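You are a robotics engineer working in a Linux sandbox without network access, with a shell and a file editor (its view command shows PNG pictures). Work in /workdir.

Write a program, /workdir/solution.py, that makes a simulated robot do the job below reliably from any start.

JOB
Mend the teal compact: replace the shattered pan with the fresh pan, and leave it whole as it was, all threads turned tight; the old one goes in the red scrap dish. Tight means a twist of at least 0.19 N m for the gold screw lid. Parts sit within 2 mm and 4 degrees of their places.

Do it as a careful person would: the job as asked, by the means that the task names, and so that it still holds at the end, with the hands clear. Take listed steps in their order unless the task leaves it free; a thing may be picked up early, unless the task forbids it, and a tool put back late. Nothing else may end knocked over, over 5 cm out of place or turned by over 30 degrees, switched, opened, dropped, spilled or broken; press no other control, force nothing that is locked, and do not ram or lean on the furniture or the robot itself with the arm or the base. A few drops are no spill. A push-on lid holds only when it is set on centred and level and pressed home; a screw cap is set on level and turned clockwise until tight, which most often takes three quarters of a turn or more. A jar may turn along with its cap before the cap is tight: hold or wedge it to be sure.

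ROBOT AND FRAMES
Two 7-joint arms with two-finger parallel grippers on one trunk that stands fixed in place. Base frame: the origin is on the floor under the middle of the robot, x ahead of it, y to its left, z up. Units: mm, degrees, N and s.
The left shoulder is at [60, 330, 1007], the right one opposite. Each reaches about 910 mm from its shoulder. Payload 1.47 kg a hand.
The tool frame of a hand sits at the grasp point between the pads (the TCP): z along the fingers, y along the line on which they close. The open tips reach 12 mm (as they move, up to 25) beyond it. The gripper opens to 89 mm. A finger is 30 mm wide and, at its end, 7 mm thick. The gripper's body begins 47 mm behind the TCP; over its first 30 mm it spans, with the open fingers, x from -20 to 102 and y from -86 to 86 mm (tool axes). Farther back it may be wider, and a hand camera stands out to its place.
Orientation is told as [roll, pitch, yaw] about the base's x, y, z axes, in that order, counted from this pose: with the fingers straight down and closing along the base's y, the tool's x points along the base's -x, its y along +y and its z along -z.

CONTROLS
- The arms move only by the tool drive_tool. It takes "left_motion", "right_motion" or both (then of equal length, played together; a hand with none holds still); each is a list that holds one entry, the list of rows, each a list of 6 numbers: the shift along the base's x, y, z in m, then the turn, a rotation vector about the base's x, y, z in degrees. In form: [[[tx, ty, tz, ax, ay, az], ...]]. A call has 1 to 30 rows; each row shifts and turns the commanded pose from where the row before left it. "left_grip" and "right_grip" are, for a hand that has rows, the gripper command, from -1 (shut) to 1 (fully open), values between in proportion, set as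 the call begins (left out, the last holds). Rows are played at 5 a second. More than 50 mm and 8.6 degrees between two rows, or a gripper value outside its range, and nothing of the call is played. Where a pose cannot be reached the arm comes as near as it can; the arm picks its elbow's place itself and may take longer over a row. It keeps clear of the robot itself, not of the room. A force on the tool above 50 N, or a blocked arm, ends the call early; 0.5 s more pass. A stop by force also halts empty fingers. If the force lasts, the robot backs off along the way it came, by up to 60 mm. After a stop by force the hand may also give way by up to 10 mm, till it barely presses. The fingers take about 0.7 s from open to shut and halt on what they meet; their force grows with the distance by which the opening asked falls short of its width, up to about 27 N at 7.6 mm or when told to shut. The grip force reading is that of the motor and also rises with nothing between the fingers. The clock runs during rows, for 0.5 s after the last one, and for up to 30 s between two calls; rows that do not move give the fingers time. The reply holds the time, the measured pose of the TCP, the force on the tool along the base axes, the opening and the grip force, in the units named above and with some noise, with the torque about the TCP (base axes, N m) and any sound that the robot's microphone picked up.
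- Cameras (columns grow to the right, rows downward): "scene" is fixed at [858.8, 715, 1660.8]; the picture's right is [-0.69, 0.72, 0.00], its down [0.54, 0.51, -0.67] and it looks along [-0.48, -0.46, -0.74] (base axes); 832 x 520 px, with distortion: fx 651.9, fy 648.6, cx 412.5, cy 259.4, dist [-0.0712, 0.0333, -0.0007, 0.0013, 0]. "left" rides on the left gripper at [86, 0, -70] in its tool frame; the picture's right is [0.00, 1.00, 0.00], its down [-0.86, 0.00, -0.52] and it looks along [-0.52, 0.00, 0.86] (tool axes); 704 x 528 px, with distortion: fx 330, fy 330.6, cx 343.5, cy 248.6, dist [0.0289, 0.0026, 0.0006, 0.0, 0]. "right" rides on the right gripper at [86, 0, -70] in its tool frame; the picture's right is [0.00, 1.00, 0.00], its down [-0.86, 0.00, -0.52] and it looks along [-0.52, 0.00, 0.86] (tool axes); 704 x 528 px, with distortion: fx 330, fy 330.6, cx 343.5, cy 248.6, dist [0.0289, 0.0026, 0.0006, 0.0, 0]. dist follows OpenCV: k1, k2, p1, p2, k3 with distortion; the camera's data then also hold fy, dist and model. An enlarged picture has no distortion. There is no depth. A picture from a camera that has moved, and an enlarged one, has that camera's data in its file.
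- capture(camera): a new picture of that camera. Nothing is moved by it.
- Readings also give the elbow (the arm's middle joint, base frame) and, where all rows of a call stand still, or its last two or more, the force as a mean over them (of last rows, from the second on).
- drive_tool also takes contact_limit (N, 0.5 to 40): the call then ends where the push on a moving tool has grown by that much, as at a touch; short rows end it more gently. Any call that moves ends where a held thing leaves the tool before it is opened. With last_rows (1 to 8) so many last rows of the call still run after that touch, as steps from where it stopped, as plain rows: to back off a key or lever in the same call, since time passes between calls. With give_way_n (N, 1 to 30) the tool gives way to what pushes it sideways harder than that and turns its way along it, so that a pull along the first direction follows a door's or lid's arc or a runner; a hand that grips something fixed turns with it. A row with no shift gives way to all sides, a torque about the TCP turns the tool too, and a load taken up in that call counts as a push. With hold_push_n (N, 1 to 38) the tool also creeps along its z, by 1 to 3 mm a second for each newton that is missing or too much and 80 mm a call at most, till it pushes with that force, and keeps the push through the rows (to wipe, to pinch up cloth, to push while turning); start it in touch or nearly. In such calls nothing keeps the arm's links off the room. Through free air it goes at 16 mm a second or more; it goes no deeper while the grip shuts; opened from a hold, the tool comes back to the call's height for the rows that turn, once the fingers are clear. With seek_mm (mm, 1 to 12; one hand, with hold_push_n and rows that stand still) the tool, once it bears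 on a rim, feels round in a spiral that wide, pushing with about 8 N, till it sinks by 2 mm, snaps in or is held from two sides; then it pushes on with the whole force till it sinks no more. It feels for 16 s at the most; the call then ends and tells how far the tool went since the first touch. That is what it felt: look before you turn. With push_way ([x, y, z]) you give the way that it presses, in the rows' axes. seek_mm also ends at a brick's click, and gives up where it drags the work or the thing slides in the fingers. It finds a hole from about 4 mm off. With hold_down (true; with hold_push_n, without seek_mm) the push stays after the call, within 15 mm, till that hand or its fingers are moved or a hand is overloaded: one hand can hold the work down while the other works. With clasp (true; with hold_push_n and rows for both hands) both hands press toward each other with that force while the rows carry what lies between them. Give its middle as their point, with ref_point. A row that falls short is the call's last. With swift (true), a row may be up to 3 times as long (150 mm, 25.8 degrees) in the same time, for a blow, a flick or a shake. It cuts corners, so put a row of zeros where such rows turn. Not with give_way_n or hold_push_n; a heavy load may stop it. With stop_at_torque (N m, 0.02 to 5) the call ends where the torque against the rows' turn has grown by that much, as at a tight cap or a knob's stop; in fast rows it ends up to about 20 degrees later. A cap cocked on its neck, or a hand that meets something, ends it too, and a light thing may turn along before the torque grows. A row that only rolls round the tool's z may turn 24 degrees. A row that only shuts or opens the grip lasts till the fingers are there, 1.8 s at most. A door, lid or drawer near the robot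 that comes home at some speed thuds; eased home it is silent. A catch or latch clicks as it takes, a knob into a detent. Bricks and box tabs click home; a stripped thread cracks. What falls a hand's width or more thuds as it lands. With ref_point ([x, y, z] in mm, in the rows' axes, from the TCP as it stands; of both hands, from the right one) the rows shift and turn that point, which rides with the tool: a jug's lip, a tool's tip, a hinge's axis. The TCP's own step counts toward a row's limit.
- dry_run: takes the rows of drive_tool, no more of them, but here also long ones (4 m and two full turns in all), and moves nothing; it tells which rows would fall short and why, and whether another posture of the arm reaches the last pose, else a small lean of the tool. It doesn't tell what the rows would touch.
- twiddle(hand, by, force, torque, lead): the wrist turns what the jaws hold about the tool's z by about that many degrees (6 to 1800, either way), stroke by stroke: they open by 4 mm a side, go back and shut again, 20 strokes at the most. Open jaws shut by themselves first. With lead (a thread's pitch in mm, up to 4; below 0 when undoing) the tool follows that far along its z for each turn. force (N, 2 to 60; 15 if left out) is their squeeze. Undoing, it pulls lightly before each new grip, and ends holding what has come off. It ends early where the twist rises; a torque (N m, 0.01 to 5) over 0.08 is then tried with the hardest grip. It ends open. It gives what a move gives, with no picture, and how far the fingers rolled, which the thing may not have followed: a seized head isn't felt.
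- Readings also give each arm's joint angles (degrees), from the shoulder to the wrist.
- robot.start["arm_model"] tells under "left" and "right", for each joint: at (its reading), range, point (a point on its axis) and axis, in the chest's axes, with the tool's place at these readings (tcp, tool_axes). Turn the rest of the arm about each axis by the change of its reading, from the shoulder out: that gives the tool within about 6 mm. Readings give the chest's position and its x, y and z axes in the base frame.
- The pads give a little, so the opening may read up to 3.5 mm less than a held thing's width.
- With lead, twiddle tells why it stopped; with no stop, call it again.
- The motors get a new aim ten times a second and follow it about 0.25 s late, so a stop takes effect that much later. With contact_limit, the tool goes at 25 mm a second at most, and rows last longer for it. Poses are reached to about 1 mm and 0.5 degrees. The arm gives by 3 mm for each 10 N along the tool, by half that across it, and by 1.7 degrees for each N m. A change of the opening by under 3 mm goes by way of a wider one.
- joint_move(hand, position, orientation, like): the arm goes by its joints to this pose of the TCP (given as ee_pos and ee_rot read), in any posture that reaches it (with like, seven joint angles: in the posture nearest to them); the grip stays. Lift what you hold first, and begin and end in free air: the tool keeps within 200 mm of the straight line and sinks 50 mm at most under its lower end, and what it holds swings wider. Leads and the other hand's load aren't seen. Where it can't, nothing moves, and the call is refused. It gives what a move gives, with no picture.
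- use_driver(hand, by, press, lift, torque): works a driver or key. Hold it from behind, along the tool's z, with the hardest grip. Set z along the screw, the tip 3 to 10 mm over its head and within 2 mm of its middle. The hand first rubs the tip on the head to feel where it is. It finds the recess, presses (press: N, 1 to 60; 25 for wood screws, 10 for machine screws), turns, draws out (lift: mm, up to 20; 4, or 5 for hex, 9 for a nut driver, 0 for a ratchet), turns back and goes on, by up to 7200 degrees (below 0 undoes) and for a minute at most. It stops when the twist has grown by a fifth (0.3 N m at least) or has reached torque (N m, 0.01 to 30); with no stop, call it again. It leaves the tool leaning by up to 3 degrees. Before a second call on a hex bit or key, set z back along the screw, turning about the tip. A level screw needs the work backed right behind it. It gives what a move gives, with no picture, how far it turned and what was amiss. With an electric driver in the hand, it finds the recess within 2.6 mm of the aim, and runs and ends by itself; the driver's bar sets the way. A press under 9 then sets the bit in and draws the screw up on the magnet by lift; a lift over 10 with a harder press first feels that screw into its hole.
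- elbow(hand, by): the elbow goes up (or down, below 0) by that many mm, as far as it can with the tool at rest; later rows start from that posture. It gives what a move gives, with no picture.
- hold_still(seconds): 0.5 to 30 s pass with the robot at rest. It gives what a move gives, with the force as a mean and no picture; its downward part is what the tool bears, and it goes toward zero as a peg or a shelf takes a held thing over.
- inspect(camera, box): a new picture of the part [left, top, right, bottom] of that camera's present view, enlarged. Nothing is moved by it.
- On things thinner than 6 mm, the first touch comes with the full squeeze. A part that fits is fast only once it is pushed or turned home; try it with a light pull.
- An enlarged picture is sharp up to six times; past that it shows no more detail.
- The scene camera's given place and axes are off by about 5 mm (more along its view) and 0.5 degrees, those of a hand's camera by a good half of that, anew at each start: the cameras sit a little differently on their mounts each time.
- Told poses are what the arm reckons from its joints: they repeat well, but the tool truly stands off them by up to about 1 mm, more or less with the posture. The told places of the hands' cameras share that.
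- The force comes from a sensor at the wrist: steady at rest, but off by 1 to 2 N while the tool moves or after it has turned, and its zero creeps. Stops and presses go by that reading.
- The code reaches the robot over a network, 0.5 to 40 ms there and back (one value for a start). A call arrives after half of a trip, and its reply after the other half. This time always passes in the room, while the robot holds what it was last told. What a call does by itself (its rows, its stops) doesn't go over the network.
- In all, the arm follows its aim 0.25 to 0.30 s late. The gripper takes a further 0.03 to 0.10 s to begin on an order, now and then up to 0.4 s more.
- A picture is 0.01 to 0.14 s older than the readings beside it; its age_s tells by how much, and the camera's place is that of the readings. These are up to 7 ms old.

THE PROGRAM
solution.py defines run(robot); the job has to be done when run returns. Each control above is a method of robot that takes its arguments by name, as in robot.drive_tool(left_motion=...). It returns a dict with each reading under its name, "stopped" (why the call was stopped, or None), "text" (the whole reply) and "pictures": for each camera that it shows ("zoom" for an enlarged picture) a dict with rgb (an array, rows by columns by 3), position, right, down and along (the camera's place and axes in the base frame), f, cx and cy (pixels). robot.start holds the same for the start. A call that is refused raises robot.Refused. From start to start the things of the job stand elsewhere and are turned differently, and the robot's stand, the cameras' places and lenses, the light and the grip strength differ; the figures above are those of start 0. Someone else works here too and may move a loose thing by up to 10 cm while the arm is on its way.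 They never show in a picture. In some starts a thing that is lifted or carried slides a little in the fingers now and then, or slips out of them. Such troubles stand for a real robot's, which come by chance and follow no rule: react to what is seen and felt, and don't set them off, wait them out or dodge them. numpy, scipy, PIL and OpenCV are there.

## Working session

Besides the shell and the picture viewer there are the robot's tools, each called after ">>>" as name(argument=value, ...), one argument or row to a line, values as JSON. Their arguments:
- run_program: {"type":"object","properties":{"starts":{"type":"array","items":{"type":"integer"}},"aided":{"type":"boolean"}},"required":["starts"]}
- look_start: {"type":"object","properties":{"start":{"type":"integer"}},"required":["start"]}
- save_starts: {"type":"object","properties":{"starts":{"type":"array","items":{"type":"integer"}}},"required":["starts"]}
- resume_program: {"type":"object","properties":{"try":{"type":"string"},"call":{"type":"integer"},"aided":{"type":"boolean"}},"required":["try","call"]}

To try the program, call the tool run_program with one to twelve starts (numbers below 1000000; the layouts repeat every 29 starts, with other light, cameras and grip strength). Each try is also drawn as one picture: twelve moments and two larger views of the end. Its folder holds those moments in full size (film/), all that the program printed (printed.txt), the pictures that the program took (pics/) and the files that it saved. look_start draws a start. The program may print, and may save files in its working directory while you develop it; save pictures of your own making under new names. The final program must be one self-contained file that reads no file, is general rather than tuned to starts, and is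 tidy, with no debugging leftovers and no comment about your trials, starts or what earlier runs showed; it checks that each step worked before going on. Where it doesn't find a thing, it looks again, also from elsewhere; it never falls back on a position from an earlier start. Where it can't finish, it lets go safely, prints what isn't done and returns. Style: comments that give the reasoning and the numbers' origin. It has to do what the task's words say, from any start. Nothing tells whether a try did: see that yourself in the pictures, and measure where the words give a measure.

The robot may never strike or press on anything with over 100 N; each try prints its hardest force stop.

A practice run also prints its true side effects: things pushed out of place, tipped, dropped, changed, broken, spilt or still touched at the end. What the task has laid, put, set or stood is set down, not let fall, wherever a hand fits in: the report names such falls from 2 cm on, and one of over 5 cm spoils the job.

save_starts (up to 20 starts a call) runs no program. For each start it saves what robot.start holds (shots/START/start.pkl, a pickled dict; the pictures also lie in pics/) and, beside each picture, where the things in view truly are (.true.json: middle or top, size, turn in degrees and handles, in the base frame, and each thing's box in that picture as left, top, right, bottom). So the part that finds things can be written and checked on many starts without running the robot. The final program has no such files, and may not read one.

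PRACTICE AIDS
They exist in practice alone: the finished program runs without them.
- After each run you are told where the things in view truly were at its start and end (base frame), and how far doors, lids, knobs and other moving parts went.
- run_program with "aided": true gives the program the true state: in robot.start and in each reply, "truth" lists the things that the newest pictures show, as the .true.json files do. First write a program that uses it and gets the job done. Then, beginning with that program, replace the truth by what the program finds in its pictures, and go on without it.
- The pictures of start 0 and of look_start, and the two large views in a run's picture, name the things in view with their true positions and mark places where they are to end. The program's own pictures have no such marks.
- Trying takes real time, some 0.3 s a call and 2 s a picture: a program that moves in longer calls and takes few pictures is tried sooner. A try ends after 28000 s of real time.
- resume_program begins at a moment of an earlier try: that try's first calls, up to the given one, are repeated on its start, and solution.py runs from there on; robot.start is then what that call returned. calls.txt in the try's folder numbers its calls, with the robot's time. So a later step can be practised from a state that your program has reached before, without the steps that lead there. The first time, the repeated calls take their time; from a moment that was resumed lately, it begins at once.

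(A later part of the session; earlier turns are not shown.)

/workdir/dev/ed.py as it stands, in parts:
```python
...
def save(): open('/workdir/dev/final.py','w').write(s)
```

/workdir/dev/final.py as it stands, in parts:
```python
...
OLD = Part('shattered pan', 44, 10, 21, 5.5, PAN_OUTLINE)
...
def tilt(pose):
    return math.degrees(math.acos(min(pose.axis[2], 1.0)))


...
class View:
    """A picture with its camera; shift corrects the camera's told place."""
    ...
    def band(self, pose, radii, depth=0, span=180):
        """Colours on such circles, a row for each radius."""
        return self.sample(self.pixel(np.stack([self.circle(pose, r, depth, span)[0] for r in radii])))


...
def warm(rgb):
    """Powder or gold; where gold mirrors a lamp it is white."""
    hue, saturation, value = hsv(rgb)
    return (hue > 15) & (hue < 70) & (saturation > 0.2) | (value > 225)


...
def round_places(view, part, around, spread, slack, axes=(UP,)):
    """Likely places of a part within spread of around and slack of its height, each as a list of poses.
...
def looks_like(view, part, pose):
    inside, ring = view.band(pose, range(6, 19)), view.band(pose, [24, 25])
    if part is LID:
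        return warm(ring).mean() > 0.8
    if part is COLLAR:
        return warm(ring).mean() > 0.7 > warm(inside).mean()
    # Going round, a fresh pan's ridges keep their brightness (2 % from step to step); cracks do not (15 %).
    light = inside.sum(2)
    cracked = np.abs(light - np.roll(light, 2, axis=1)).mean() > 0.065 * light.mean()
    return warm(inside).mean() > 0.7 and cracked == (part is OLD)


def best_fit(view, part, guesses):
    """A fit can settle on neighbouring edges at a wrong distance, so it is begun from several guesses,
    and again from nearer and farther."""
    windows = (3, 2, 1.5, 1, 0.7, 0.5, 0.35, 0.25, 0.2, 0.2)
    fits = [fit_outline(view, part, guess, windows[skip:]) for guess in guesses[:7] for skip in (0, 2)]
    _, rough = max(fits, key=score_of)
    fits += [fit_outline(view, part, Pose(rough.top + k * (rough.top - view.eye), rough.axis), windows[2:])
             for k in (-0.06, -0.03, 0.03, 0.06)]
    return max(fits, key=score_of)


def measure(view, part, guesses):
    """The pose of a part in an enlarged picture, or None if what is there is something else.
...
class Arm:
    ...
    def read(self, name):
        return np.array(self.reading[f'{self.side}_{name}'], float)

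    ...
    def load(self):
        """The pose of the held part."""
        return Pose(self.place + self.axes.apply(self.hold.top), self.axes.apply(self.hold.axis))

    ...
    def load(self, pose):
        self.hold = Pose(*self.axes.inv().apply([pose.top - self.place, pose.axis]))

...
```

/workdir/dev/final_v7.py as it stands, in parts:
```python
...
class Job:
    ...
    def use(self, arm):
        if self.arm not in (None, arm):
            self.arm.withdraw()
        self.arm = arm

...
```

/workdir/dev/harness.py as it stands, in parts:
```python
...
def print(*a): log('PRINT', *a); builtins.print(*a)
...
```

View /workdir/dev/m862745.png

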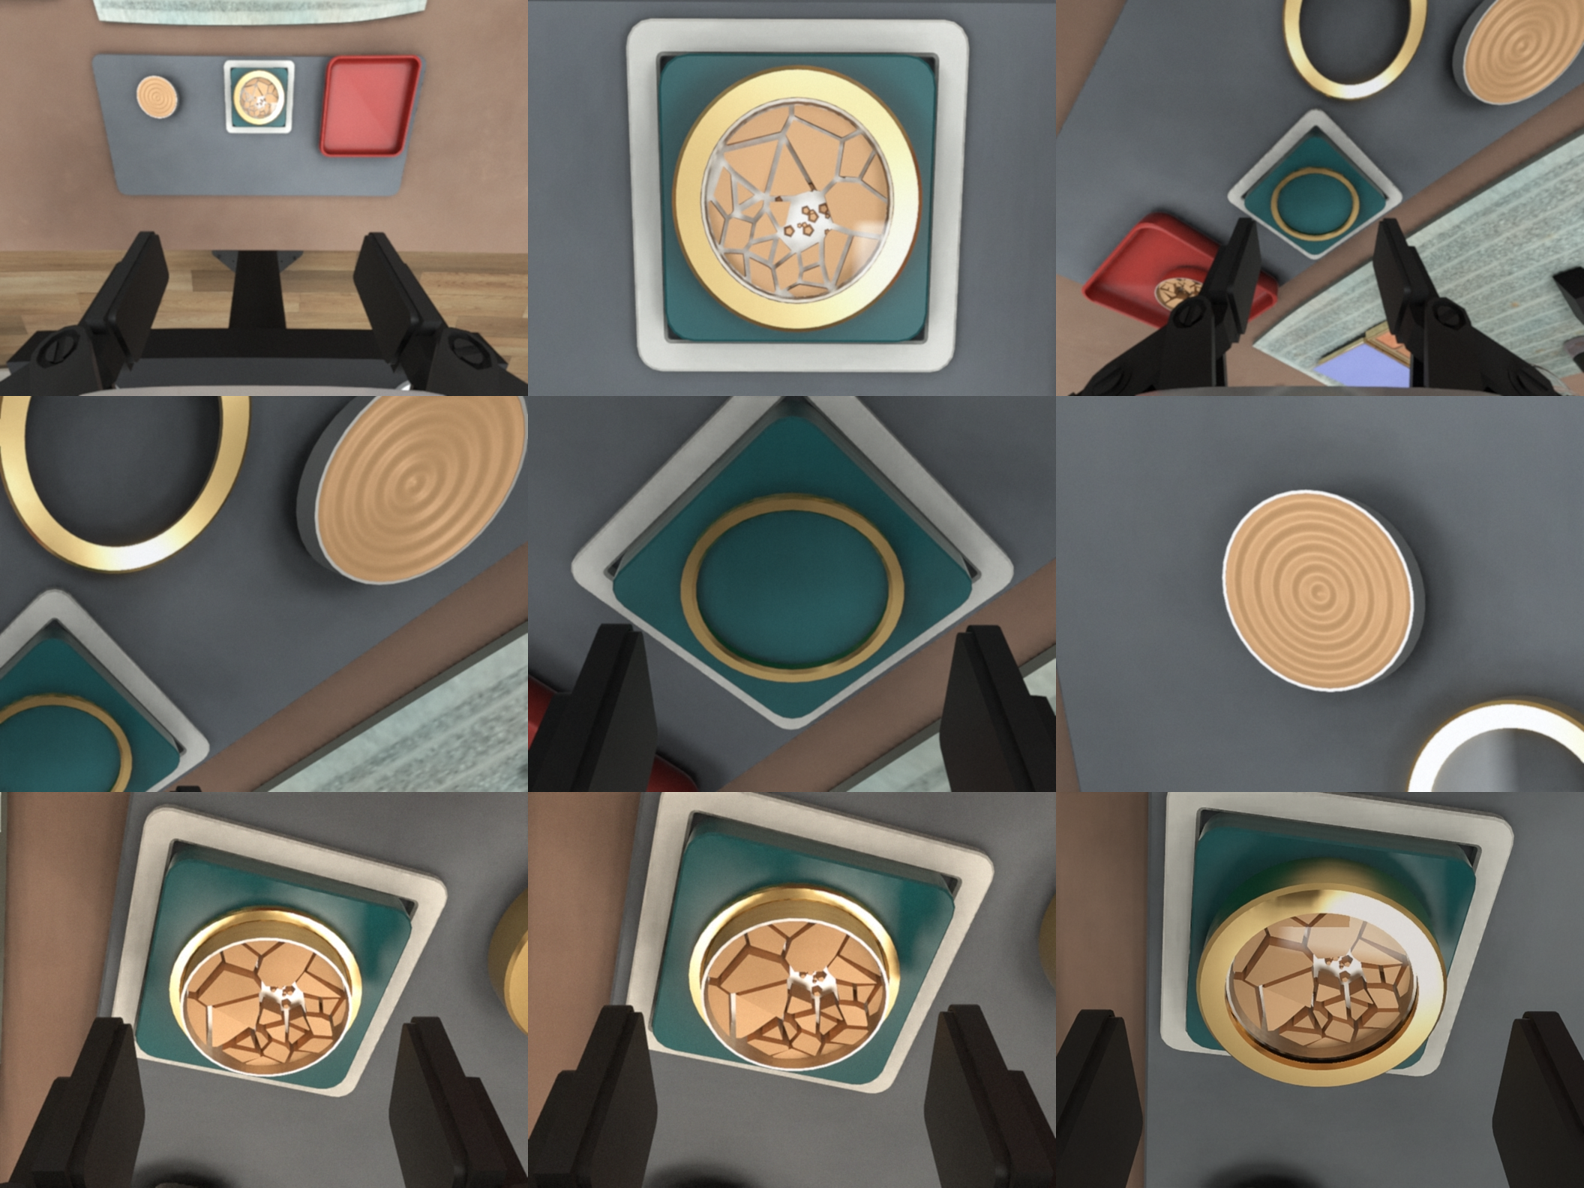

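```bash
cd /workdir; ls dev | tr '\n' ' '; nproc; cat runs/055_start862745/pics/029_zoom.json; cat > dev/chk.py <<'E'
import sys, json, importlib.util, numpy as np
from PIL import Image
def load_mod(path):
    spec=importlib.util.spec_from_file_location('m',path); m=importlib.util.module_from_spec(spec); spec.loader.exec_module(m); return m
def pic(path):
    d=json.load(open(path+'.json')); d['rgb']=np.array(Image.open(path+'.png').convert('RGB')); return d
if __name__=='__main__':
    S=load_mod(sys.argv[1])
    cases=[('runs/055_start862745/pics/028_right','runs/055_start862745/pics/029_zoom',S.FRESH,[628,0,785],220,15),
    ('runs/055_start715482/pics/207_left','runs/055_start715482/pics/208_zoom',S.OLD,[616,-75,782],110,12),
    ('runs/055_start804429/pics/076_right','runs/055_start804429/pics/077_zoom',S.OLD,[628,0,789],110,12),
    ('runs/044_start610003/pics/039_right','runs/044_start610003/pics/040_zoom',S.LID,[678,0,793],110,12)]
    for w,z,part,around,spread,slack in cases:
        V,Z=S.View(pic(w)),S.View(pic(z))
        pl=S.round_places(V,part,np.array(around,float),spread,slack)
        print(z,[ (np.round(p[0].top,1),len(p)) for p in pl])
        sh,pose=S.best_fit(Z,part,pl[0])
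        ins=Z.band(pose,range(6,19)); light=ins.sum(2)
        print('   share %.2f'%sh,np.round(pose.top,1),'tilt %.1f'%S.tilt(pose),'looks',S.looks_like(Z,part,pose),'warm %.2f'%S.warm(ins).mean(),'ring %.2f'%S.warm(Z.band(pose,[24,25])).mean(),'crack %.3f'%(np.abs(light-np.roll(light,2,axis=1)).mean()/light.mean()), 'measure',S.measure(Z,part,pl[0]))
E
python3 dev/chk.py dev/final.py
```

```text
aided1.py aided2.py build.sh data.py dist.py ed.py ev.py f_drop.py f_misc.py final.py final_v1.py final_v2.py final_v3.py final_v4.py final_v5.py final_v6.py final_v7.py harness.py lib0.py m610005.png m715482.png m862745.png mk.sh mont.py show.py sumlog.sh t1.py t10.py t11.py t12.py t13.py t14.py t15.py t16.py t2.py t3.py t4.py t5.py t6.py t7.py t8.py t9.py vis.py x_acc.py x_give.py x_tight.py 2
{"position": [627.3, 0.4, 1082.9], "right": [0.0004, -1.0, 0.0006], "down": [-0.9455, -0.0002, 0.3256], "along": [-0.3256, -0.0006, -0.9455], "f": 1616.3, "cx": 349.4, "cy": 838.9, "age_s": 0.027}runs/055_start862745/pics/029_zoom [(array([630.,  -1., 790.]), 7), (array([630., 111., 790.]), 7), (array([ 687., -134.,  775.]), 9)]
   share 0.84 [629.5  -1.4 785.7] tilt 0.5 looks True warm 0.79 ring 1.00 crack 0.063 measure Pose(top=array([629.52009767,  -1.36187305, 785.68828365]), axis=array([-0.00469058,  0.00746757,  0.99996112]))
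runs/055_start715482/pics/208_zoom [(array([620., -73., 790.]), 7), (array([631.,  35., 794.]), 3)]
   share 0.96 [619.9 -73.  779.5] tilt 0.7 looks False warm 0.75 ring 0.00 crack 0.062 measure None
runs/055_start804429/pics/077_zoom [(array([627.,  -3., 785.]), 7), (array([629., 106., 785.]), 8), (array([572., -48., 801.]), 12)]
   share 0.46 [628.6  -5.8 789.2] tilt 12.4 looks True warm 0.99 ring 0.02 crack 0.167 measure None
runs/044_start610003/pics/040_zoom [(array([676.,  -1., 789.]), 7)]
   share 0.86 [ 6.763e+02 -6.000e-01  7.900e+02] tilt 0.3 looks False warm 0.95 ring 0.72 crack 0.139 measure None
```

```bash
cd /workdir; ls runs | wc -l; ls runs/*/pics/*_zoom.png | wc -l; cat > dev/t17.py <<'E'
import sys, glob, json, pickle, random, numpy as np
sys.path.insert(0,'dev')
from chk import load_mod, pic
from multiprocessing import Pool
import cv2; cv2.setNumThreads(1)
S=load_mod('dev/final_v7.py')
def one(f):
    Z=S.View(pic(f))
    h,w=Z.rgb.shape[:2]
    ray=np.array([(w/2-Z.middle[0])/Z.focal[0],(h/2-Z.middle[1])/Z.focal[1],1])@Z.axes
    c=Z.eye+ray*(787-Z.eye[2])/ray[2]
    try:
        pl=S.round_places(Z,S.FRESH,c,15,12)
        if not pl: return None
        sh,pose=S.best_fit(Z,S.FRESH,pl[0][:3])
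    except Exception as e:
        return None
    return dict(f=f,high=Z.eye[2]>1000,share=sh,top=pose.top,tilt=S.tilt(pose),ins=Z.band(pose,range(6,19)),ring=Z.band(pose,[24,25]))
fs=[f[:-5] for f in sorted(glob.glob('runs/*/pics/*_zoom.json'))]
high=[f for f in fs if json.load(open(f+'.json'))['position'][2]>1000]
low=[f for f in fs if f not in set(high)]
random.seed(1); random.shuffle(low)
print(len(high),len(low),flush=True)
with Pool(2) as p: R=[r for r in p.map(one,high[-1100:]+low[:700],chunksize=10) if r]
pickle.dump(R,open('dev/t17.pkl','wb')); print(len(R))
E
OMP_NUM_THREADS=1 OPENBLAS_NUM_THREADS=1 timeout 560 python3 dev/t17.py
```

```text
180
4833
728 4105
1389
```

```bash
cd /workdir; cat > dev/t18.py <<'E'
import sys,pickle,numpy as np
sys.path.insert(0,'dev')
from chk import load_mod
S=load_mod('dev/final_v7.py')
R=[r for r in pickle.load(open('dev/t17.pkl','rb')) if r['share']>0.52 and not np.isnan(r['ins']).any() and S.warm(r['ins']).mean()>0.4]
for r in R:
    i=r['ins']; l=i.sum(2); d=i-np.roll(i,2,axis=1)
    r['old']=np.abs(d.sum(2)).mean()/l.mean()
    r['new']=np.abs(d).sum(2).mean()/l.mean()
    r['blue']=np.abs(d[...,2]).mean()/i[...,2].mean()
    r['warm']=S.warm(i).mean()
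print(len(R))
import matplotlib; matplotlib.use('Agg'); import matplotlib.pyplot as P
f,a=P.subplots(1,3,figsize=(15,5))
for ax,(x,y) in zip(a,(('old','new'),('old','blue'),('blue','warm'))):
    for hi,c in ((True,'r'),(False,'b')):
        Q=[r for r in R if r['high']==hi]; ax.scatter([r[x] for r in Q],[r[y] for r in Q],s=6,c=c)
    ax.set_xlabel(x); ax.set_ylabel(y); ax.grid()
P.tight_layout(); P.savefig('dev/t18.png',dpi=90)
pickle.dump(R,open('dev/t18.pkl','wb'))
E
python3 dev/t18.py
```

```text
825Traceback (most recent call last):
  File "/workdir/dev/t18.py", line 13, in <module>
    import matplotlib; matplotlib.use('Agg'); import matplotlib.pyplot as P
    ^^^^^^^^^^^^^^^^^
ModuleNotFoundError: No module named 'matplotlib'
```

View /workdir/dev/t18.png

```text
The path /workdir/dev/t18.png does not exist. Please provide a valid path.
```

```bash
cd /workdir; python3 - <<'E'
s=open('dev/t18.py').read().split('import matplotlib')[0]
s+='''
pickle.dump(R,open('dev/t18.pkl','wb'))
for k in ('old','new','blue'):
    for hi in (True,False):
        v=np.array([r[k] for r in R if r['high']==hi])
        print(k,'above' if hi else 'close',np.histogram(v,np.r_[np.arange(0,0.161,0.01),1])[0])
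for hi in (True,False):
    v=np.array([r['warm'] for r in R if r['high']==hi and r['blue']>0.07]); print('warm of cracked',hi,np.histogram(v,np.arange(0.4,1.01,0.05))[0])
'''
open('dev/t18.py','w').write(s)
E
python3 dev/t18.py
```

```text
825
old above [127  30   0   0   0   2  29 107 128  53  21  10   3   2   0   6 101]
old close [  7 102   9   2   2   0   0   0   1   1   0   0   0   2   7  11  62]
new above [122  35   0   0   0   0   1  15 123 147  36  25   3   5   0   5 102]
new close [  6 101  10   3   2   0   0   0   1   1   0   0   0   2   5  13  62]
blue above [ 50 107   0   0   0   0   0  42 150 116  27  12   3   5   0   0 107]
blue close [ 0 91 25  3  1  0  2  0  0  0  0  2  0  0  0  0 82]
warm of cracked True [  0   0   0   0   0   1  22  50  89  95  97 105]
warm of cracked False [ 0  0  0  0  0  0  0  0  0  0  9 67]
```

```bash
cd /workdir; python3 - <<'E'
import pickle,numpy as np
from PIL import Image,ImageDraw
R=pickle.load(open('dev/t18.pkl','rb'))
Q=sorted([r for r in R if not r['high'] and 0.021<r['new']<0.125],key=lambda r:r['new'])
Q+=sorted([r for r in R if r['high'] and r['new']>0.04],key=lambda r:r['new'])[:2]
Q+=sorted([r for r in R if r['high'] and r['new']>0.04],key=lambda r:r['warm'])[:2]
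print(len(Q))
n=5; W=Image.new('RGB',(300*n,225*((len(Q)+n-1)//n)))
for i,r in enumerate(Q):
    im=Image.open(r['f']+'.png').convert('RGB').resize((300,225)); ImageDraw.Draw(im).text((4,4),'%.3f sh %.2f warm %.2f'%(r['new'],r['share'],r['warm']),fill=(255,255,0))
    W.paste(im,(300*(i%n),225*(i//n)))
W.save('dev/t18.png')
E
```

```text
17
```

View /workdir/dev/t18.png

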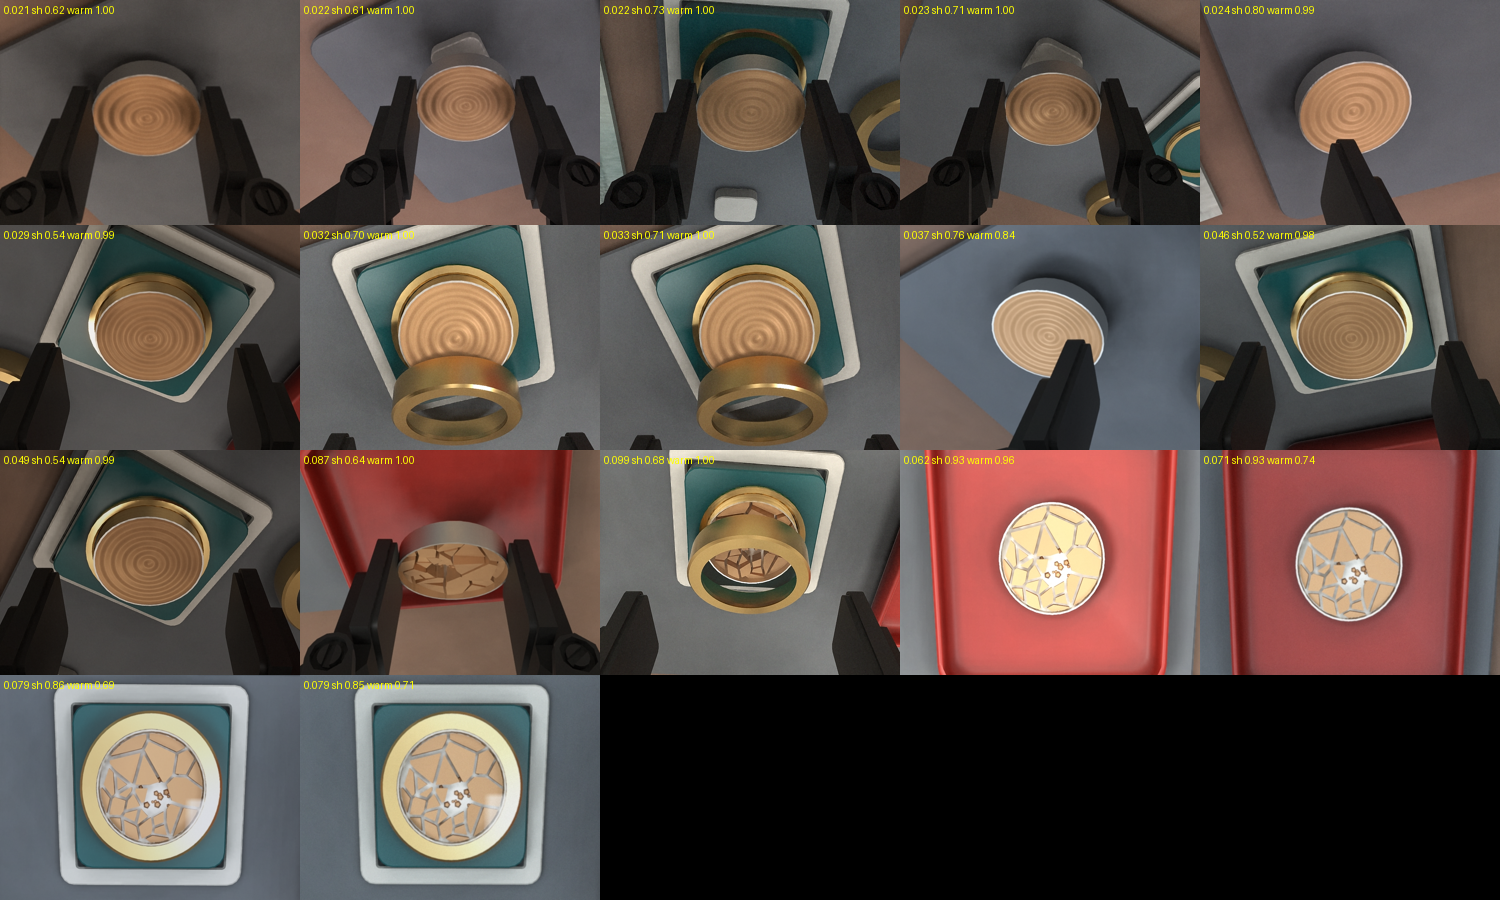

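```bash
cd /workdir; python3 - <<'E'
s=open('dev/final.py').read()
a=s.index("    # Going round, a fresh pan's ridges keep their brightness")
b=s.index("def best_fit(")
new='''    # Going round, a fresh pan's ridges keep their colour (2 % from step to step). Cracks do not: 15 % in
    # shadow, 7 % where they are lit and bare a third of the silver floor. In between, neither is believed.
    change = np.abs(inside - np.roll(inside, 2, axis=1)).mean() / inside.mean()
    if part is OLD:
        return change > 0.055 and warm(inside).mean() > 0.6
    return change < 0.045 and warm(inside).mean() > 0.7


'''
open('dev/final.py','w').write(s[:a]+new+s[b:])
E
cp dev/final.py dev/final_v8.py; diff dev/final_v7.py dev/final_v8.py; python3 dev/chk.py dev/final.py | grep -v '^runs' | cut -c1-130
python3 - <<'E'
import sys,pickle,numpy as np,collections
sys.path.insert(0,'/workdir/dev')
from chk import load_mod
A,B=load_mod('/workdir/dev/final_v7.py'),load_mod('/workdir/dev/final_v8.py')
class V:
    def __init__(s,r): s.r=r
    def band(s,pose,radii): return s.r['ring'] if len(radii)==2 else s.r['ins']
C=collections.Counter(); odd=[]
for r in pickle.load(open('/workdir/dev/t17.pkl','rb')):
    if r['share']<=0.52: continue
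    k=tuple('old' if M.looks_like(V(r),M.OLD,None) else 'fresh' if M.looks_like(V(r),M.FRESH,None) else '-' for M in (A,B))
    C[('above' if r['high'] else 'close',)+k]+=1
    if k[0]!=k[1]: odd.append((k,r['f'],round(r['share'],2)))
for k in sorted(C): print(k,C[k])
for o in odd: print(o)
E
```

```text
237,240c237,242
<     # Going round, a fresh pan's ridges keep their brightness (2 % from step to step); cracks do not (15 %).
<     light = inside.sum(2)
<     cracked = np.abs(light - np.roll(light, 2, axis=1)).mean() > 0.065 * light.mean()
<     return warm(inside).mean() > 0.7 and cracked == (part is OLD)
---
>     # Going round, a fresh pan's ridges keep their colour (2 % from step to step). Cracks do not: 15 % in
>     # shadow, 7 % where they are lit and bare a third of the silver floor. In between, neither is believed.
>     change = np.abs(inside - np.roll(inside, 2, axis=1)).mean() / inside.mean()
>     if part is OLD:
>         return change > 0.055 and warm(inside).mean() > 0.6
>     return change < 0.045 and warm(inside).mean() > 0.7
   share 0.84 [629.5  -1.4 785.7] tilt 0.5 looks False warm 0.79 ring 1.00 crack 0.063 measure None
   share 0.96 [619.9 -73.  779.5] tilt 0.7 looks True warm 0.75 ring 0.00 crack 0.062 measure Pose(top=array([619.8929993 , -72.97
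   share 0.46 [628.6  -5.8 789.2] tilt 12.4 looks True warm 0.99 ring 0.02 crack 0.167 measure None
   share 0.86 [ 6.763e+02 -6.000e-01  7.900e+02] tilt 0.3 looks False warm 0.95 ring 0.72 crack 0.139 measure None
('above', '-', '-') 17
('above', '-', 'old') 1
('above', 'fresh', 'fresh') 157
('above', 'fresh', 'old') 12
('above', 'old', 'old') 449
('close', '-', '-') 10
('close', 'fresh', '-') 2
('close', 'fresh', 'fresh') 120
('close', 'old', 'old') 84
(('fresh', 'old'), 'runs/024_start25/pics/228_zoom', np.float64(0.94))
(('fresh', 'old'), 'runs/024_start26/pics/271_zoom', np.float64(0.94))
(('fresh', 'old'), 'runs/024_start3/pics/323_zoom', np.float64(0.97))
(('fresh', 'old'), 'runs/029_start1212/pics/197_zoom', np.float64(0.95))
(('fresh', 'old'), 'runs/029_start303/pics/030_zoom', np.float64(0.85))
(('fresh', 'old'), 'runs/029_start303/pics/211_zoom', np.float64(0.93))
(('fresh', 'old'), 'runs/032_start2003/pics/176_zoom', np.float64(0.93))
(('fresh', 'old'), 'runs/037_start120455/pics/177_zoom', np.float64(0.93))
(('fresh', 'old'), 'runs/041_start303/pics/029_zoom', np.float64(0.83))
(('fresh', 'old'), 'runs/044_start610007/pics/207_zoom', np.float64(0.93))
(('-', 'old'), 'runs/055_start715482/pics/029_zoom', np.float64(0.86))
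(('fresh', 'old'), 'runs/055_start715482/pics/208_zoom', np.float64(0.96))
(('fresh', 'old'), 'runs/055_start862745/pics/029_zoom', np.float64(0.84))
(('fresh', '-'), 'runs/041_start47213/pics/266_zoom', np.float64(0.54))
(('fresh', '-'), 'runs/032_start2011/pics/150_zoom', np.float64(0.52))
```

```bash
cd /workdir; python3 - <<'E'
import sys,numpy as np,glob
sys.path.insert(0,'dev')
from chk import load_mod,pic
S=load_mod('dev/final.py')
for d,z in (('runs/041_start47213',266),('runs/032_start2011',150)):
    w=glob.glob(f'{d}/pics/{z-1:03d}_*.json')[0][:-5]; V,Z=S.View(pic(w)),S.View(pic(f'{d}/pics/{z:03d}_zoom'))
    h,ww=Z.rgb.shape[:2]; ray=np.array([(ww/2-Z.middle[0])/Z.focal[0],(h/2-Z.middle[1])/Z.focal[1],1])@Z.axes; c=Z.eye+ray*(789-Z.eye[2])/ray[2]
    pl=S.round_places(V,S.FRESH,c,110,12); print(S.best_fit(Z,S.FRESH,pl[0])[0], S.measure(Z,S.FRESH,pl[0]))
E
cp dev/final.py solution.py; python3 -c "import ast;ast.parse(open('solution.py').read())"; awk 'length>120' solution.py | wc -l
```

```text
0.8807067777934222 Pose(top=array([678.8145521 , -45.34894102, 783.16059948]), axis=array([ 3.48446742e-03, -8.25135681e-04,  9.99993589e-01]))
0.8766294041772079 Pose(top=array([626.86521019,   2.67633747, 787.55469613]), axis=array([ 7.50449495e-04, -2.03531844e-04,  9.99999698e-01]))
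0
```

>>> run_program(
  starts=[140233,152871,168405,183962,197540,214788,251309,277654,309122,331876,378431,392005],
)

```text
start 140233: the program ran to its end; ended at 198 s after 162 calls; force stops 0; side effects: none; picture: runs/056_start140233/film.png
truly, at the start (base frame, mm): fresh pan middle [628.0, 65.0, 780.0], turned -90.0 degrees; gold screw lid middle [628.0, -50.0, 786.0], turned -90.0 degrees; shattered pan middle [628.0, -50.0, 784.0], turned -90.0 degrees; scrap dish top [616.0, -175.0, 772.0], turned -90.0 degrees; red scrap dish middle [616.0, -175.0, 776.0], turned -90.0 degrees; small work board middle [588.0, -50.0, 767.0], turned -90.0 degrees; teal compact middle [628.0, -50.0, 775.0], turned -90.0 degrees
truly, at the end (base frame, mm): fresh pan middle [628.0, -51.0, 784.0], turned -90.0 degrees; gold screw lid middle [628.0, -50.0, 786.0], turned 144.0 degrees; shattered pan middle [616.0, -175.0, 777.0], turned -89.0 degrees; scrap dish top [616.0, -175.0, 772.0], turned -90.0 degrees; red scrap dish middle [616.0, -175.0, 776.0], turned -90.0 degrees; small work board middle [588.0, -50.0, 767.0], turned -90.0 degrees; teal compact middle [628.0, -50.0, 775.0], turned -91.0 degrees
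truly, parts that move: palette lid turns from 0 (shut) to 180 (open) degrees: 180 at the start, 180 to 180 on the way, 180 at the end
The compact is mended; its lid was tightened with 0.31 N m.

start 152871: the program ran to its end; ended at 203 s after 162 calls; force stops 0; side effects: none; picture: runs/056_start152871/film.png
truly, at the start (base frame, mm): fresh pan middle [678.0, 215.0, 780.0], turned -90.0 degrees; gold screw lid middle [678.0, 100.0, 786.0], turned -90.0 degrees; shattered pan middle [678.0, 100.0, 784.0], turned -90.0 degrees; scrap dish top [666.0, -25.0, 772.0], turned -90.0 degrees; red scrap dish middle [666.0, -25.0, 776.0], turned -90.0 degrees; small work board middle [638.0, 100.0, 767.0], turned -90.0 degrees; teal compact middle [678.0, 100.0, 775.0], turned -90.0 degrees
truly, at the end (base frame, mm): fresh pan middle [679.0, 100.0, 784.0], turned -95.0 degrees; gold screw lid middle [678.0, 100.0, 786.0], turned 118.0 degrees; shattered pan middle [667.0, -25.0, 777.0], turned -90.0 degrees; scrap dish top [666.0, -25.0, 772.0], turned -90.0 degrees; small work board middle [638.0, 100.0, 767.0], turned -90.0 degrees; teal compact middle [678.0, 100.0, 775.0], turned -91.0 degrees
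truly, parts that move: palette lid turns from 0 (shut) to 180 (open) degrees: 180 at the start, 180 to 180 on the way, 180 at the end
The compact is mended; its lid was tightened with 0.29 N m.

start 168405: the program ran to its end; ended at 187 s after 160 calls; force stops 0; side effects: none; picture: runs/056_start168405/film.png
truly, at the start (base frame, mm): fresh pan middle [628.0, 65.0, 780.0], turned -90.0 degrees; gold screw lid middle [628.0, -50.0, 786.0], turned -90.0 degrees; shattered pan middle [628.0, -50.0, 784.0], turned -90.0 degrees; scrap dish top [616.0, -175.0, 772.0], turned -90.0 degrees; red scrap dish middle [616.0, -175.0, 776.0], turned -90.0 degrees; small work board middle [588.0, -50.0, 767.0], turned -90.0 degrees; teal compact middle [628.0, -50.0, 775.0], turned -90.0 degrees
truly, at the end (base frame, mm): fresh pan middle [629.0, -50.0, 784.0], turned -91.0 degrees; gold screw lid middle [628.0, -50.0, 786.0], turned 141.0 degrees; shattered pan middle [616.0, -174.0, 777.0], turned -89.0 degrees; scrap dish top [616.0, -175.0, 772.0], turned -90.0 degrees; red scrap dish middle [616.0, -175.0, 776.0], turned -90.0 degrees; small work board middle [588.0, -50.0, 767.0], turned -90.0 degrees; teal compact middle [628.0, -50.0, 775.0], turned -91.0 degrees
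truly, parts that move: palette lid turns from 0 (shut) to 180 (open) degrees: 180 at the start, 180 to 180 on the way, 180 at the end
The compact is mended; its lid was tightened with 0.28 N m.

start 183962: the program ran to its end; ended at 231 s after 182 calls; force stops 0; side effects: none; picture: runs/056_start183962/film.png
truly, at the start (base frame, mm): fresh pan middle [628.0, 165.0, 780.0], turned -90.0 degrees; gold screw lid middle [628.0, 50.0, 786.0], turned -90.0 degrees; shattered pan middle [628.0, 50.0, 784.0], turned -90.0 degrees; scrap dish top [616.0, -75.0, 772.0], turned -90.0 degrees; small work board middle [588.0, 50.0, 767.0], turned -90.0 degrees; teal compact middle [628.0, 50.0, 775.0], turned -90.0 degrees; red scrap dish middle [616.0, -75.0, 776.0], turned -90.0 degrees
truly, at the end (base frame, mm): fresh pan middle [628.0, 49.0, 784.0], turned -90.0 degrees; gold screw lid middle [628.0, 49.0, 786.0], turned 117.0 degrees; shattered pan middle [617.0, -77.0, 777.0], turned -90.0 degrees; scrap dish top [616.0, -75.0, 772.0], turned -90.0 degrees; red scrap dish middle [616.0, -75.0, 776.0], turned -90.0 degrees; small work board middle [588.0, 49.0, 767.0], turned -90.0 degrees; teal compact middle [628.0, 49.0, 775.0], turned -91.0 degrees
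truly, parts that move: palette lid turns from 0 (shut) to 180 (open) degrees: 180 at the start, 180 to 180 on the way, 180 at the end
The compact is mended; its lid was tightened with 0.29 N m.

start 197540: the program ran to its end; ended at 230 s after 182 calls; force stops 0; side effects: none; picture: runs/056_start197540/film.png
truly, at the start (base frame, mm): fresh pan middle [678.0, 115.0, 780.0], turned -90.0 degrees; gold screw lid middle [678.0, 0.0, 786.0], turned -90.0 degrees; shattered pan middle [678.0, 0.0, 784.0], turned -90.0 degrees; scrap dish top [666.0, -125.0, 772.0], turned -90.0 degrees; red scrap dish middle [666.0, -125.0, 776.0], turned -90.0 degrees; small work board middle [638.0, 0.0, 767.0], turned -90.0 degrees; teal compact middle [678.0, 0.0, 775.0], turned -90.0 degrees
truly, at the end (base frame, mm): fresh pan middle [678.0, 0.0, 784.0], turned -90.0 degrees; gold screw lid middle [678.0, 0.0, 786.0], turned 76.0 degrees; shattered pan middle [668.0, -127.0, 777.0], turned -89.0 degrees; scrap dish top [666.0, -125.0, 772.0], turned -90.0 degrees; red scrap dish middle [666.0, -125.0, 776.0], turned -90.0 degrees
truly, parts that move: palette lid turns from 0 (shut) to 180 (open) degrees: 180 at the start, 180 to 180 on the way, 180 at the end
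The compact is mended; its lid was tightened with 0.30 N m.

start 214788: the program ran to its end; ended at 88 s after 64 calls; force stops 0; side effects: none; picture: runs/056_start214788/film.png
truly, at the start (base frame, mm): fresh pan middle [628.0, 65.0, 780.0], turned -90.0 degrees; gold screw lid middle [628.0, -50.0, 786.0], turned -90.0 degrees; shattered pan middle [628.0, -50.0, 784.0], turned -90.0 degrees; scrap dish top [616.0, -175.0, 772.0], turned -90.0 degrees; red scrap dish middle [616.0, -175.0, 776.0], turned -90.0 degrees; small work board middle [588.0, -50.0, 767.0], turned -90.0 degrees; teal compact middle [628.0, -50.0, 775.0], turned -90.0 degrees
truly, at the end (base frame, mm): fresh pan middle [628.0, 65.0, 780.0], turned -90.0 degrees; gold screw lid middle [582.0, -146.0, 791.0], turned -14.0 degrees; shattered pan middle [628.0, -50.0, 784.0], turned -90.0 degrees; scrap dish top [616.0, -175.0, 772.0], turned -90.0 degrees; red scrap dish middle [616.0, -175.0, 776.0], turned -90.0 degrees; small work board middle [588.0, -50.0, 767.0], turned -90.0 degrees; teal compact middle [628.0, -50.0, 775.0], turned -90.0 degrees
truly, parts that move: palette lid turns from 0 (shut) to 180 (open) degrees: 180 at the start, 180 to 180 on the way, 180 at the end
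Stopped: there is no free spot for the gold lid. Not done: take off the gold lid; put the shattered pan in the red dish; set the fresh pan into the compact; screw the gold lid on tight.

start 251309: the program ran to its end; ended at 222 s after 181 calls; force stops 0; side effects: none; picture: runs/056_start251309/film.png
truly, at the start (base frame, mm): fresh pan middle [628.0, 115.0, 780.0], turned -90.0 degrees; gold screw lid middle [628.0, 0.0, 786.0], turned -90.0 degrees; shattered pan middle [628.0, 0.0, 784.0], turned -90.0 degrees; scrap dish top [616.0, -125.0, 772.0], turned -90.0 degrees; red scrap dish middle [616.0, -125.0, 776.0], turned -90.0 degrees; small work board middle [588.0, 0.0, 767.0], turned -90.0 degrees; teal compact middle [628.0, 0.0, 775.0], turned -90.0 degrees
truly, at the end (base frame, mm): fresh pan middle [627.0, 0.0, 784.0], turned -91.0 degrees; gold screw lid middle [627.0, 0.0, 786.0], turned 107.0 degrees; shattered pan middle [616.0, -123.0, 777.0], turned -89.0 degrees; scrap dish top [616.0, -125.0, 772.0], turned -90.0 degrees; red scrap dish middle [616.0, -125.0, 776.0], turned -90.0 degrees; small work board middle [587.0, 0.0, 767.0], turned -90.0 degrees
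truly, parts that move: palette lid turns from 0 (shut) to 180 (open) degrees: 180 at the start, 180 to 180 on the way, 180 at the end
The compact is mended; its lid was tightened with 0.28 N m.

start 277654: the program ran to its end; ended at 195 s after 161 calls; force stops 0; side effects: none; picture: runs/056_start277654/film.png
truly, at the start (base frame, mm): fresh pan middle [628.0, 65.0, 780.0], turned -90.0 degrees; gold screw lid middle [628.0, -50.0, 786.0], turned -90.0 degrees; shattered pan middle [628.0, -50.0, 784.0], turned -90.0 degrees; scrap dish top [616.0, -175.0, 772.0], turned -90.0 degrees; red scrap dish middle [616.0, -175.0, 776.0], turned -90.0 degrees; small work board middle [588.0, -50.0, 767.0], turned -90.0 degrees; teal compact middle [628.0, -50.0, 775.0], turned -90.0 degrees; sticky note middle [816.0, -166.0, 773.0], its own corners [[778.0, -131.0, 774.0], [781.0, -204.0, 772.0], [854.0, -201.0, 772.0], [851.0, -127.0, 774.0]], 100% lying open; peach highlighter pan middle [792.0, -96.0, 771.0], turned -87.0 degrees; palette lid middle [841.0, -158.0, 770.0], turned to 180.0 degrees (shut 0.0, open 180.0); paper towel middle [823.0, -355.0, 761.0], its own corners [[802.0, -277.0, 764.0], [747.0, -383.0, 760.0], [845.0, -433.0, 760.0], [899.0, -326.0, 761.0]], 100% lying open; copper highlighter pan middle [823.0, -94.0, 771.0], turned -87.0 degrees
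truly, at the end (base frame, mm): fresh pan middle [628.0, -50.0, 784.0], turned -92.0 degrees; gold screw lid middle [628.0, -50.0, 786.0], turned 142.0 degrees; shattered pan middle [615.0, -175.0, 777.0], turned -89.0 degrees; scrap dish top [616.0, -175.0, 772.0], turned -90.0 degrees; red scrap dish middle [616.0, -175.0, 776.0], turned -90.0 degrees; small work board middle [588.0, -50.0, 767.0], turned -90.0 degrees; teal compact middle [628.0, -50.0, 775.0], turned -91.0 degrees
truly, parts that move: palette lid turns from 0 (shut) to 180 (open) degrees: 180 at the start, 180 to 180 on the way, 180 at the end
The compact is mended; its lid was tightened with 0.29 N m.

start 309122: the program ran to its end; ended at 226 s after 180 calls; force stops 0; side effects: none; picture: runs/056_start309122/film.png
truly, at the start (base frame, mm): fresh pan middle [678.0, 115.0, 780.0], turned -90.0 degrees; gold screw lid middle [678.0, 0.0, 786.0], turned -90.0 degrees; shattered pan middle [678.0, 0.0, 784.0], turned -90.0 degrees; scrap dish top [666.0, -125.0, 772.0], turned -90.0 degrees; red scrap dish middle [666.0, -125.0, 776.0], turned -90.0 degrees; small work board middle [638.0, 0.0, 767.0], turned -90.0 degrees; teal compact middle [678.0, 0.0, 775.0], turned -90.0 degrees
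truly, at the end (base frame, mm): fresh pan middle [679.0, 0.0, 784.0], turned -91.0 degrees; gold screw lid middle [679.0, 0.0, 786.0], turned 78.0 degrees; shattered pan middle [667.0, -126.0, 777.0], turned -89.0 degrees; scrap dish top [667.0, -125.0, 772.0], turned -90.0 degrees; red scrap dish middle [667.0, -125.0, 776.0], turned -90.0 degrees
truly, parts that move: palette lid turns from 0 (shut) to 180 (open) degrees: 180 at the start, 180 to 180 on the way, 180 at the end
The compact is mended; its lid was tightened with 0.29 N m.

start 331876: the program ran to its end; ended at 196 s after 162 calls; force stops 0; side effects: none; picture: runs/056_start331876/film.png
truly, at the start (base frame, mm): fresh pan middle [678.0, 215.0, 780.0], turned -90.0 degrees; gold screw lid middle [678.0, 100.0, 786.0], turned -90.0 degrees; shattered pan middle [678.0, 100.0, 784.0], turned -90.0 degrees; scrap dish top [666.0, -25.0, 772.0], turned -90.0 degrees; small work board middle [638.0, 100.0, 767.0], turned -90.0 degrees; teal compact middle [678.0, 100.0, 775.0], turned -90.0 degrees; red scrap dish middle [666.0, -25.0, 776.0], turned -90.0 degrees
truly, at the end (base frame, mm): fresh pan middle [680.0, 99.0, 784.0], turned -90.0 degrees; gold screw lid middle [680.0, 99.0, 786.0], turned 118.0 degrees; shattered pan middle [668.0, -25.0, 777.0], turned -90.0 degrees; scrap dish top [667.0, -26.0, 772.0], turned -90.0 degrees; small work board middle [640.0, 99.0, 767.0], turned -90.0 degrees; teal compact middle [680.0, 99.0, 775.0], turned -91.0 degrees
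truly, parts that move: palette lid turns from 0 (shut) to 180 (open) degrees: 180 at the start, 180 to 180 on the way, 180 at the end
The compact is mended; its lid was tightened with 0.30 N m.

start 378431: the program ran to its end; ended at 227 s after 182 calls; force stops 0; side effects: none; picture: runs/056_start378431/film.png
truly, at the start (base frame, mm): fresh pan middle [628.0, 115.0, 780.0], turned -90.0 degrees; gold screw lid middle [628.0, 0.0, 786.0], turned -90.0 degrees; shattered pan middle [628.0, 0.0, 784.0], turned -90.0 degrees; scrap dish top [616.0, -125.0, 772.0], turned -90.0 degrees; red scrap dish middle [616.0, -125.0, 776.0], turned -90.0 degrees; small work board middle [588.0, 0.0, 767.0], turned -90.0 degrees; teal compact middle [628.0, 0.0, 775.0], turned -90.0 degrees
truly, at the end (base frame, mm): fresh pan middle [628.0, -1.0, 784.0], turned -90.0 degrees; gold screw lid middle [629.0, -1.0, 786.0], turned 118.0 degrees; shattered pan middle [617.0, -125.0, 777.0], turned -89.0 degrees; scrap dish top [616.0, -126.0, 772.0], turned -90.0 degrees; red scrap dish middle [616.0, -126.0, 776.0], turned -90.0 degrees; small work board middle [589.0, -1.0, 767.0], turned -90.0 degrees
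truly, parts that move: palette lid turns from 0 (shut) to 180 (open) degrees: 180 at the start, 180 to 180 on the way, 180 at the end
The compact is mended; its lid was tightened with 0.28 N m.

start 392005: the program ran to its end; ended at 198 s after 161 calls; force stops 0; side effects: none; picture: runs/056_start392005/film.png
truly, at the start (base frame, mm): fresh pan middle [678.0, 215.0, 780.0], turned -90.0 degrees; gold screw lid middle [678.0, 100.0, 786.0], turned -90.0 degrees; shattered pan middle [678.0, 100.0, 784.0], turned -90.0 degrees; scrap dish top [666.0, -25.0, 772.0], turned -90.0 degrees; red scrap dish middle [666.0, -25.0, 776.0], turned -90.0 degrees; small work board middle [638.0, 100.0, 767.0], turned -90.0 degrees; teal compact middle [678.0, 100.0, 775.0], turned -90.0 degrees
truly, at the end (base frame, mm): fresh pan middle [677.0, 100.0, 784.0], turned -93.0 degrees; gold screw lid middle [677.0, 100.0, 786.0], turned 117.0 degrees; shattered pan middle [667.0, -29.0, 777.0], turned -89.0 degrees; scrap dish top [666.0, -25.0, 772.0], turned -90.0 degrees; small work board middle [637.0, 100.0, 767.0], turned -90.0 degrees; teal compact middle [677.0, 100.0, 775.0], turned -91.0 degrees
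truly, parts that move: palette lid turns from 0 (shut) to 180 (open) degrees: 180 at the start, 180 to 180 on the way, 180 at the end
The compact is mended; its lid was tightened with 0.28 N m.
```

View /workdir/runs/056_start214788/film.png

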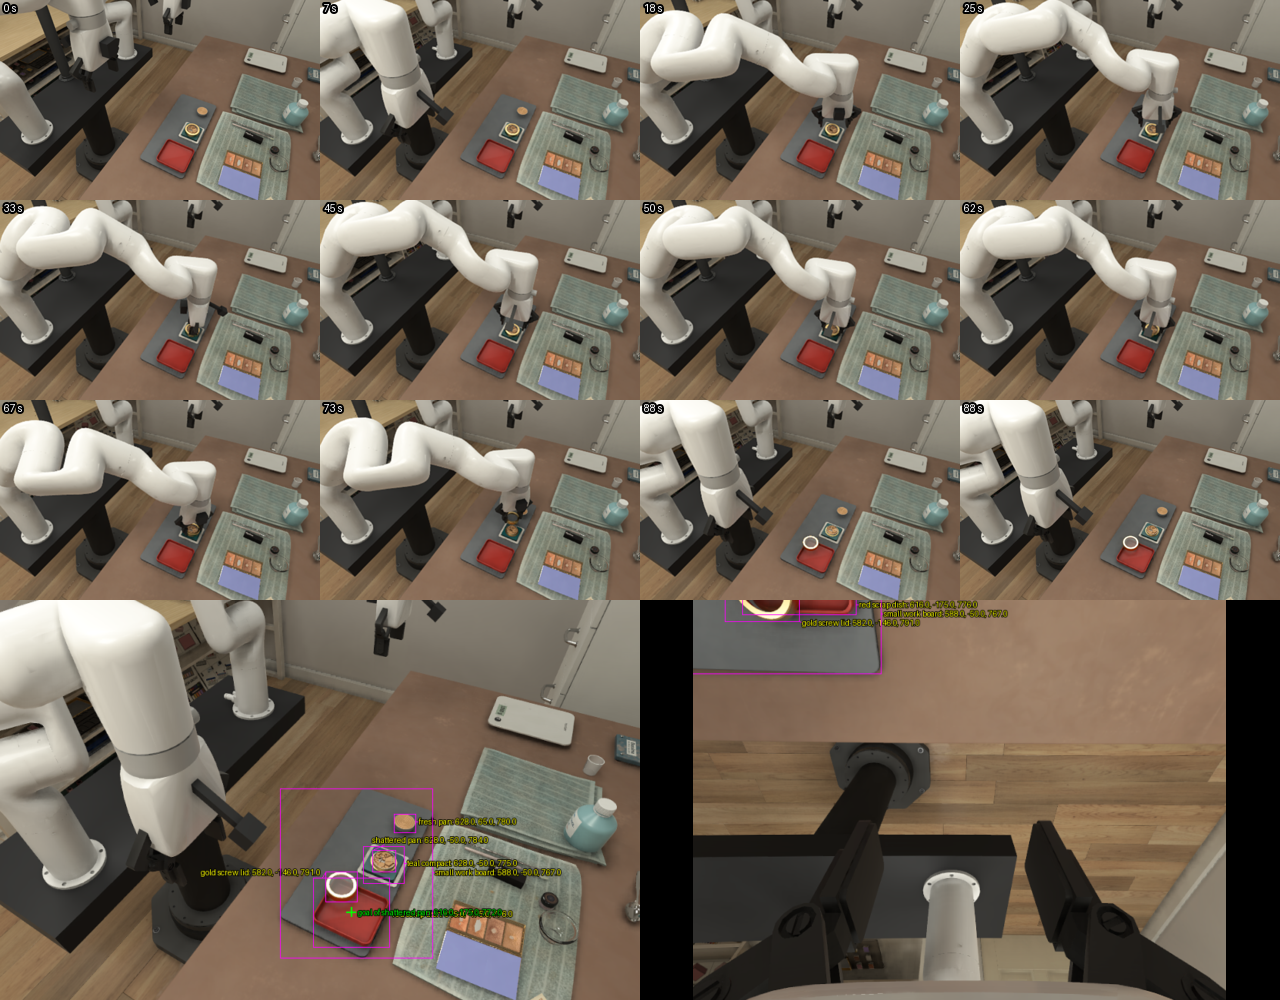

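```bash
cd /workdir/runs/056_start214788; ls pics | grep png | tr '\n' ' '; python3 - <<'E'
from PIL import Image
import glob
fs=[f for f in sorted(glob.glob('pics/*_right.png')) if 24<=int(f[5:8])<=27 or int(f[5:8])>52][:9]
print(fs)
W=Image.new('RGB',(528*3,396*3))
for i,f in enumerate(fs): W.paste(Image.open(f).resize((528,396)),(528*(i%3),396*(i//3)))
W.save('/workdir/dev/m214788.png')
E
```

```text
000_left.png 000_right.png 000_scene.png 006_right.png 007_zoom.png 010_right.png 011_zoom.png 013_right.png 014_zoom.png 017_right.png 018_zoom.png 026_right.png 029_right.png 030_zoom.png 031_zoom.png 033_right.png 034_zoom.png 054_right.png 055_zoom.png 057_right.png 059_right.png 061_right.png 064_right.png 066_right.png 068_right.png 070_right.png ['pics/026_right.png', 'pics/054_right.png', 'pics/057_right.png', 'pics/059_right.png', 'pics/061_right.png', 'pics/064_right.png', 'pics/066_right.png', 'pics/068_right.png', 'pics/070_right.png']
```

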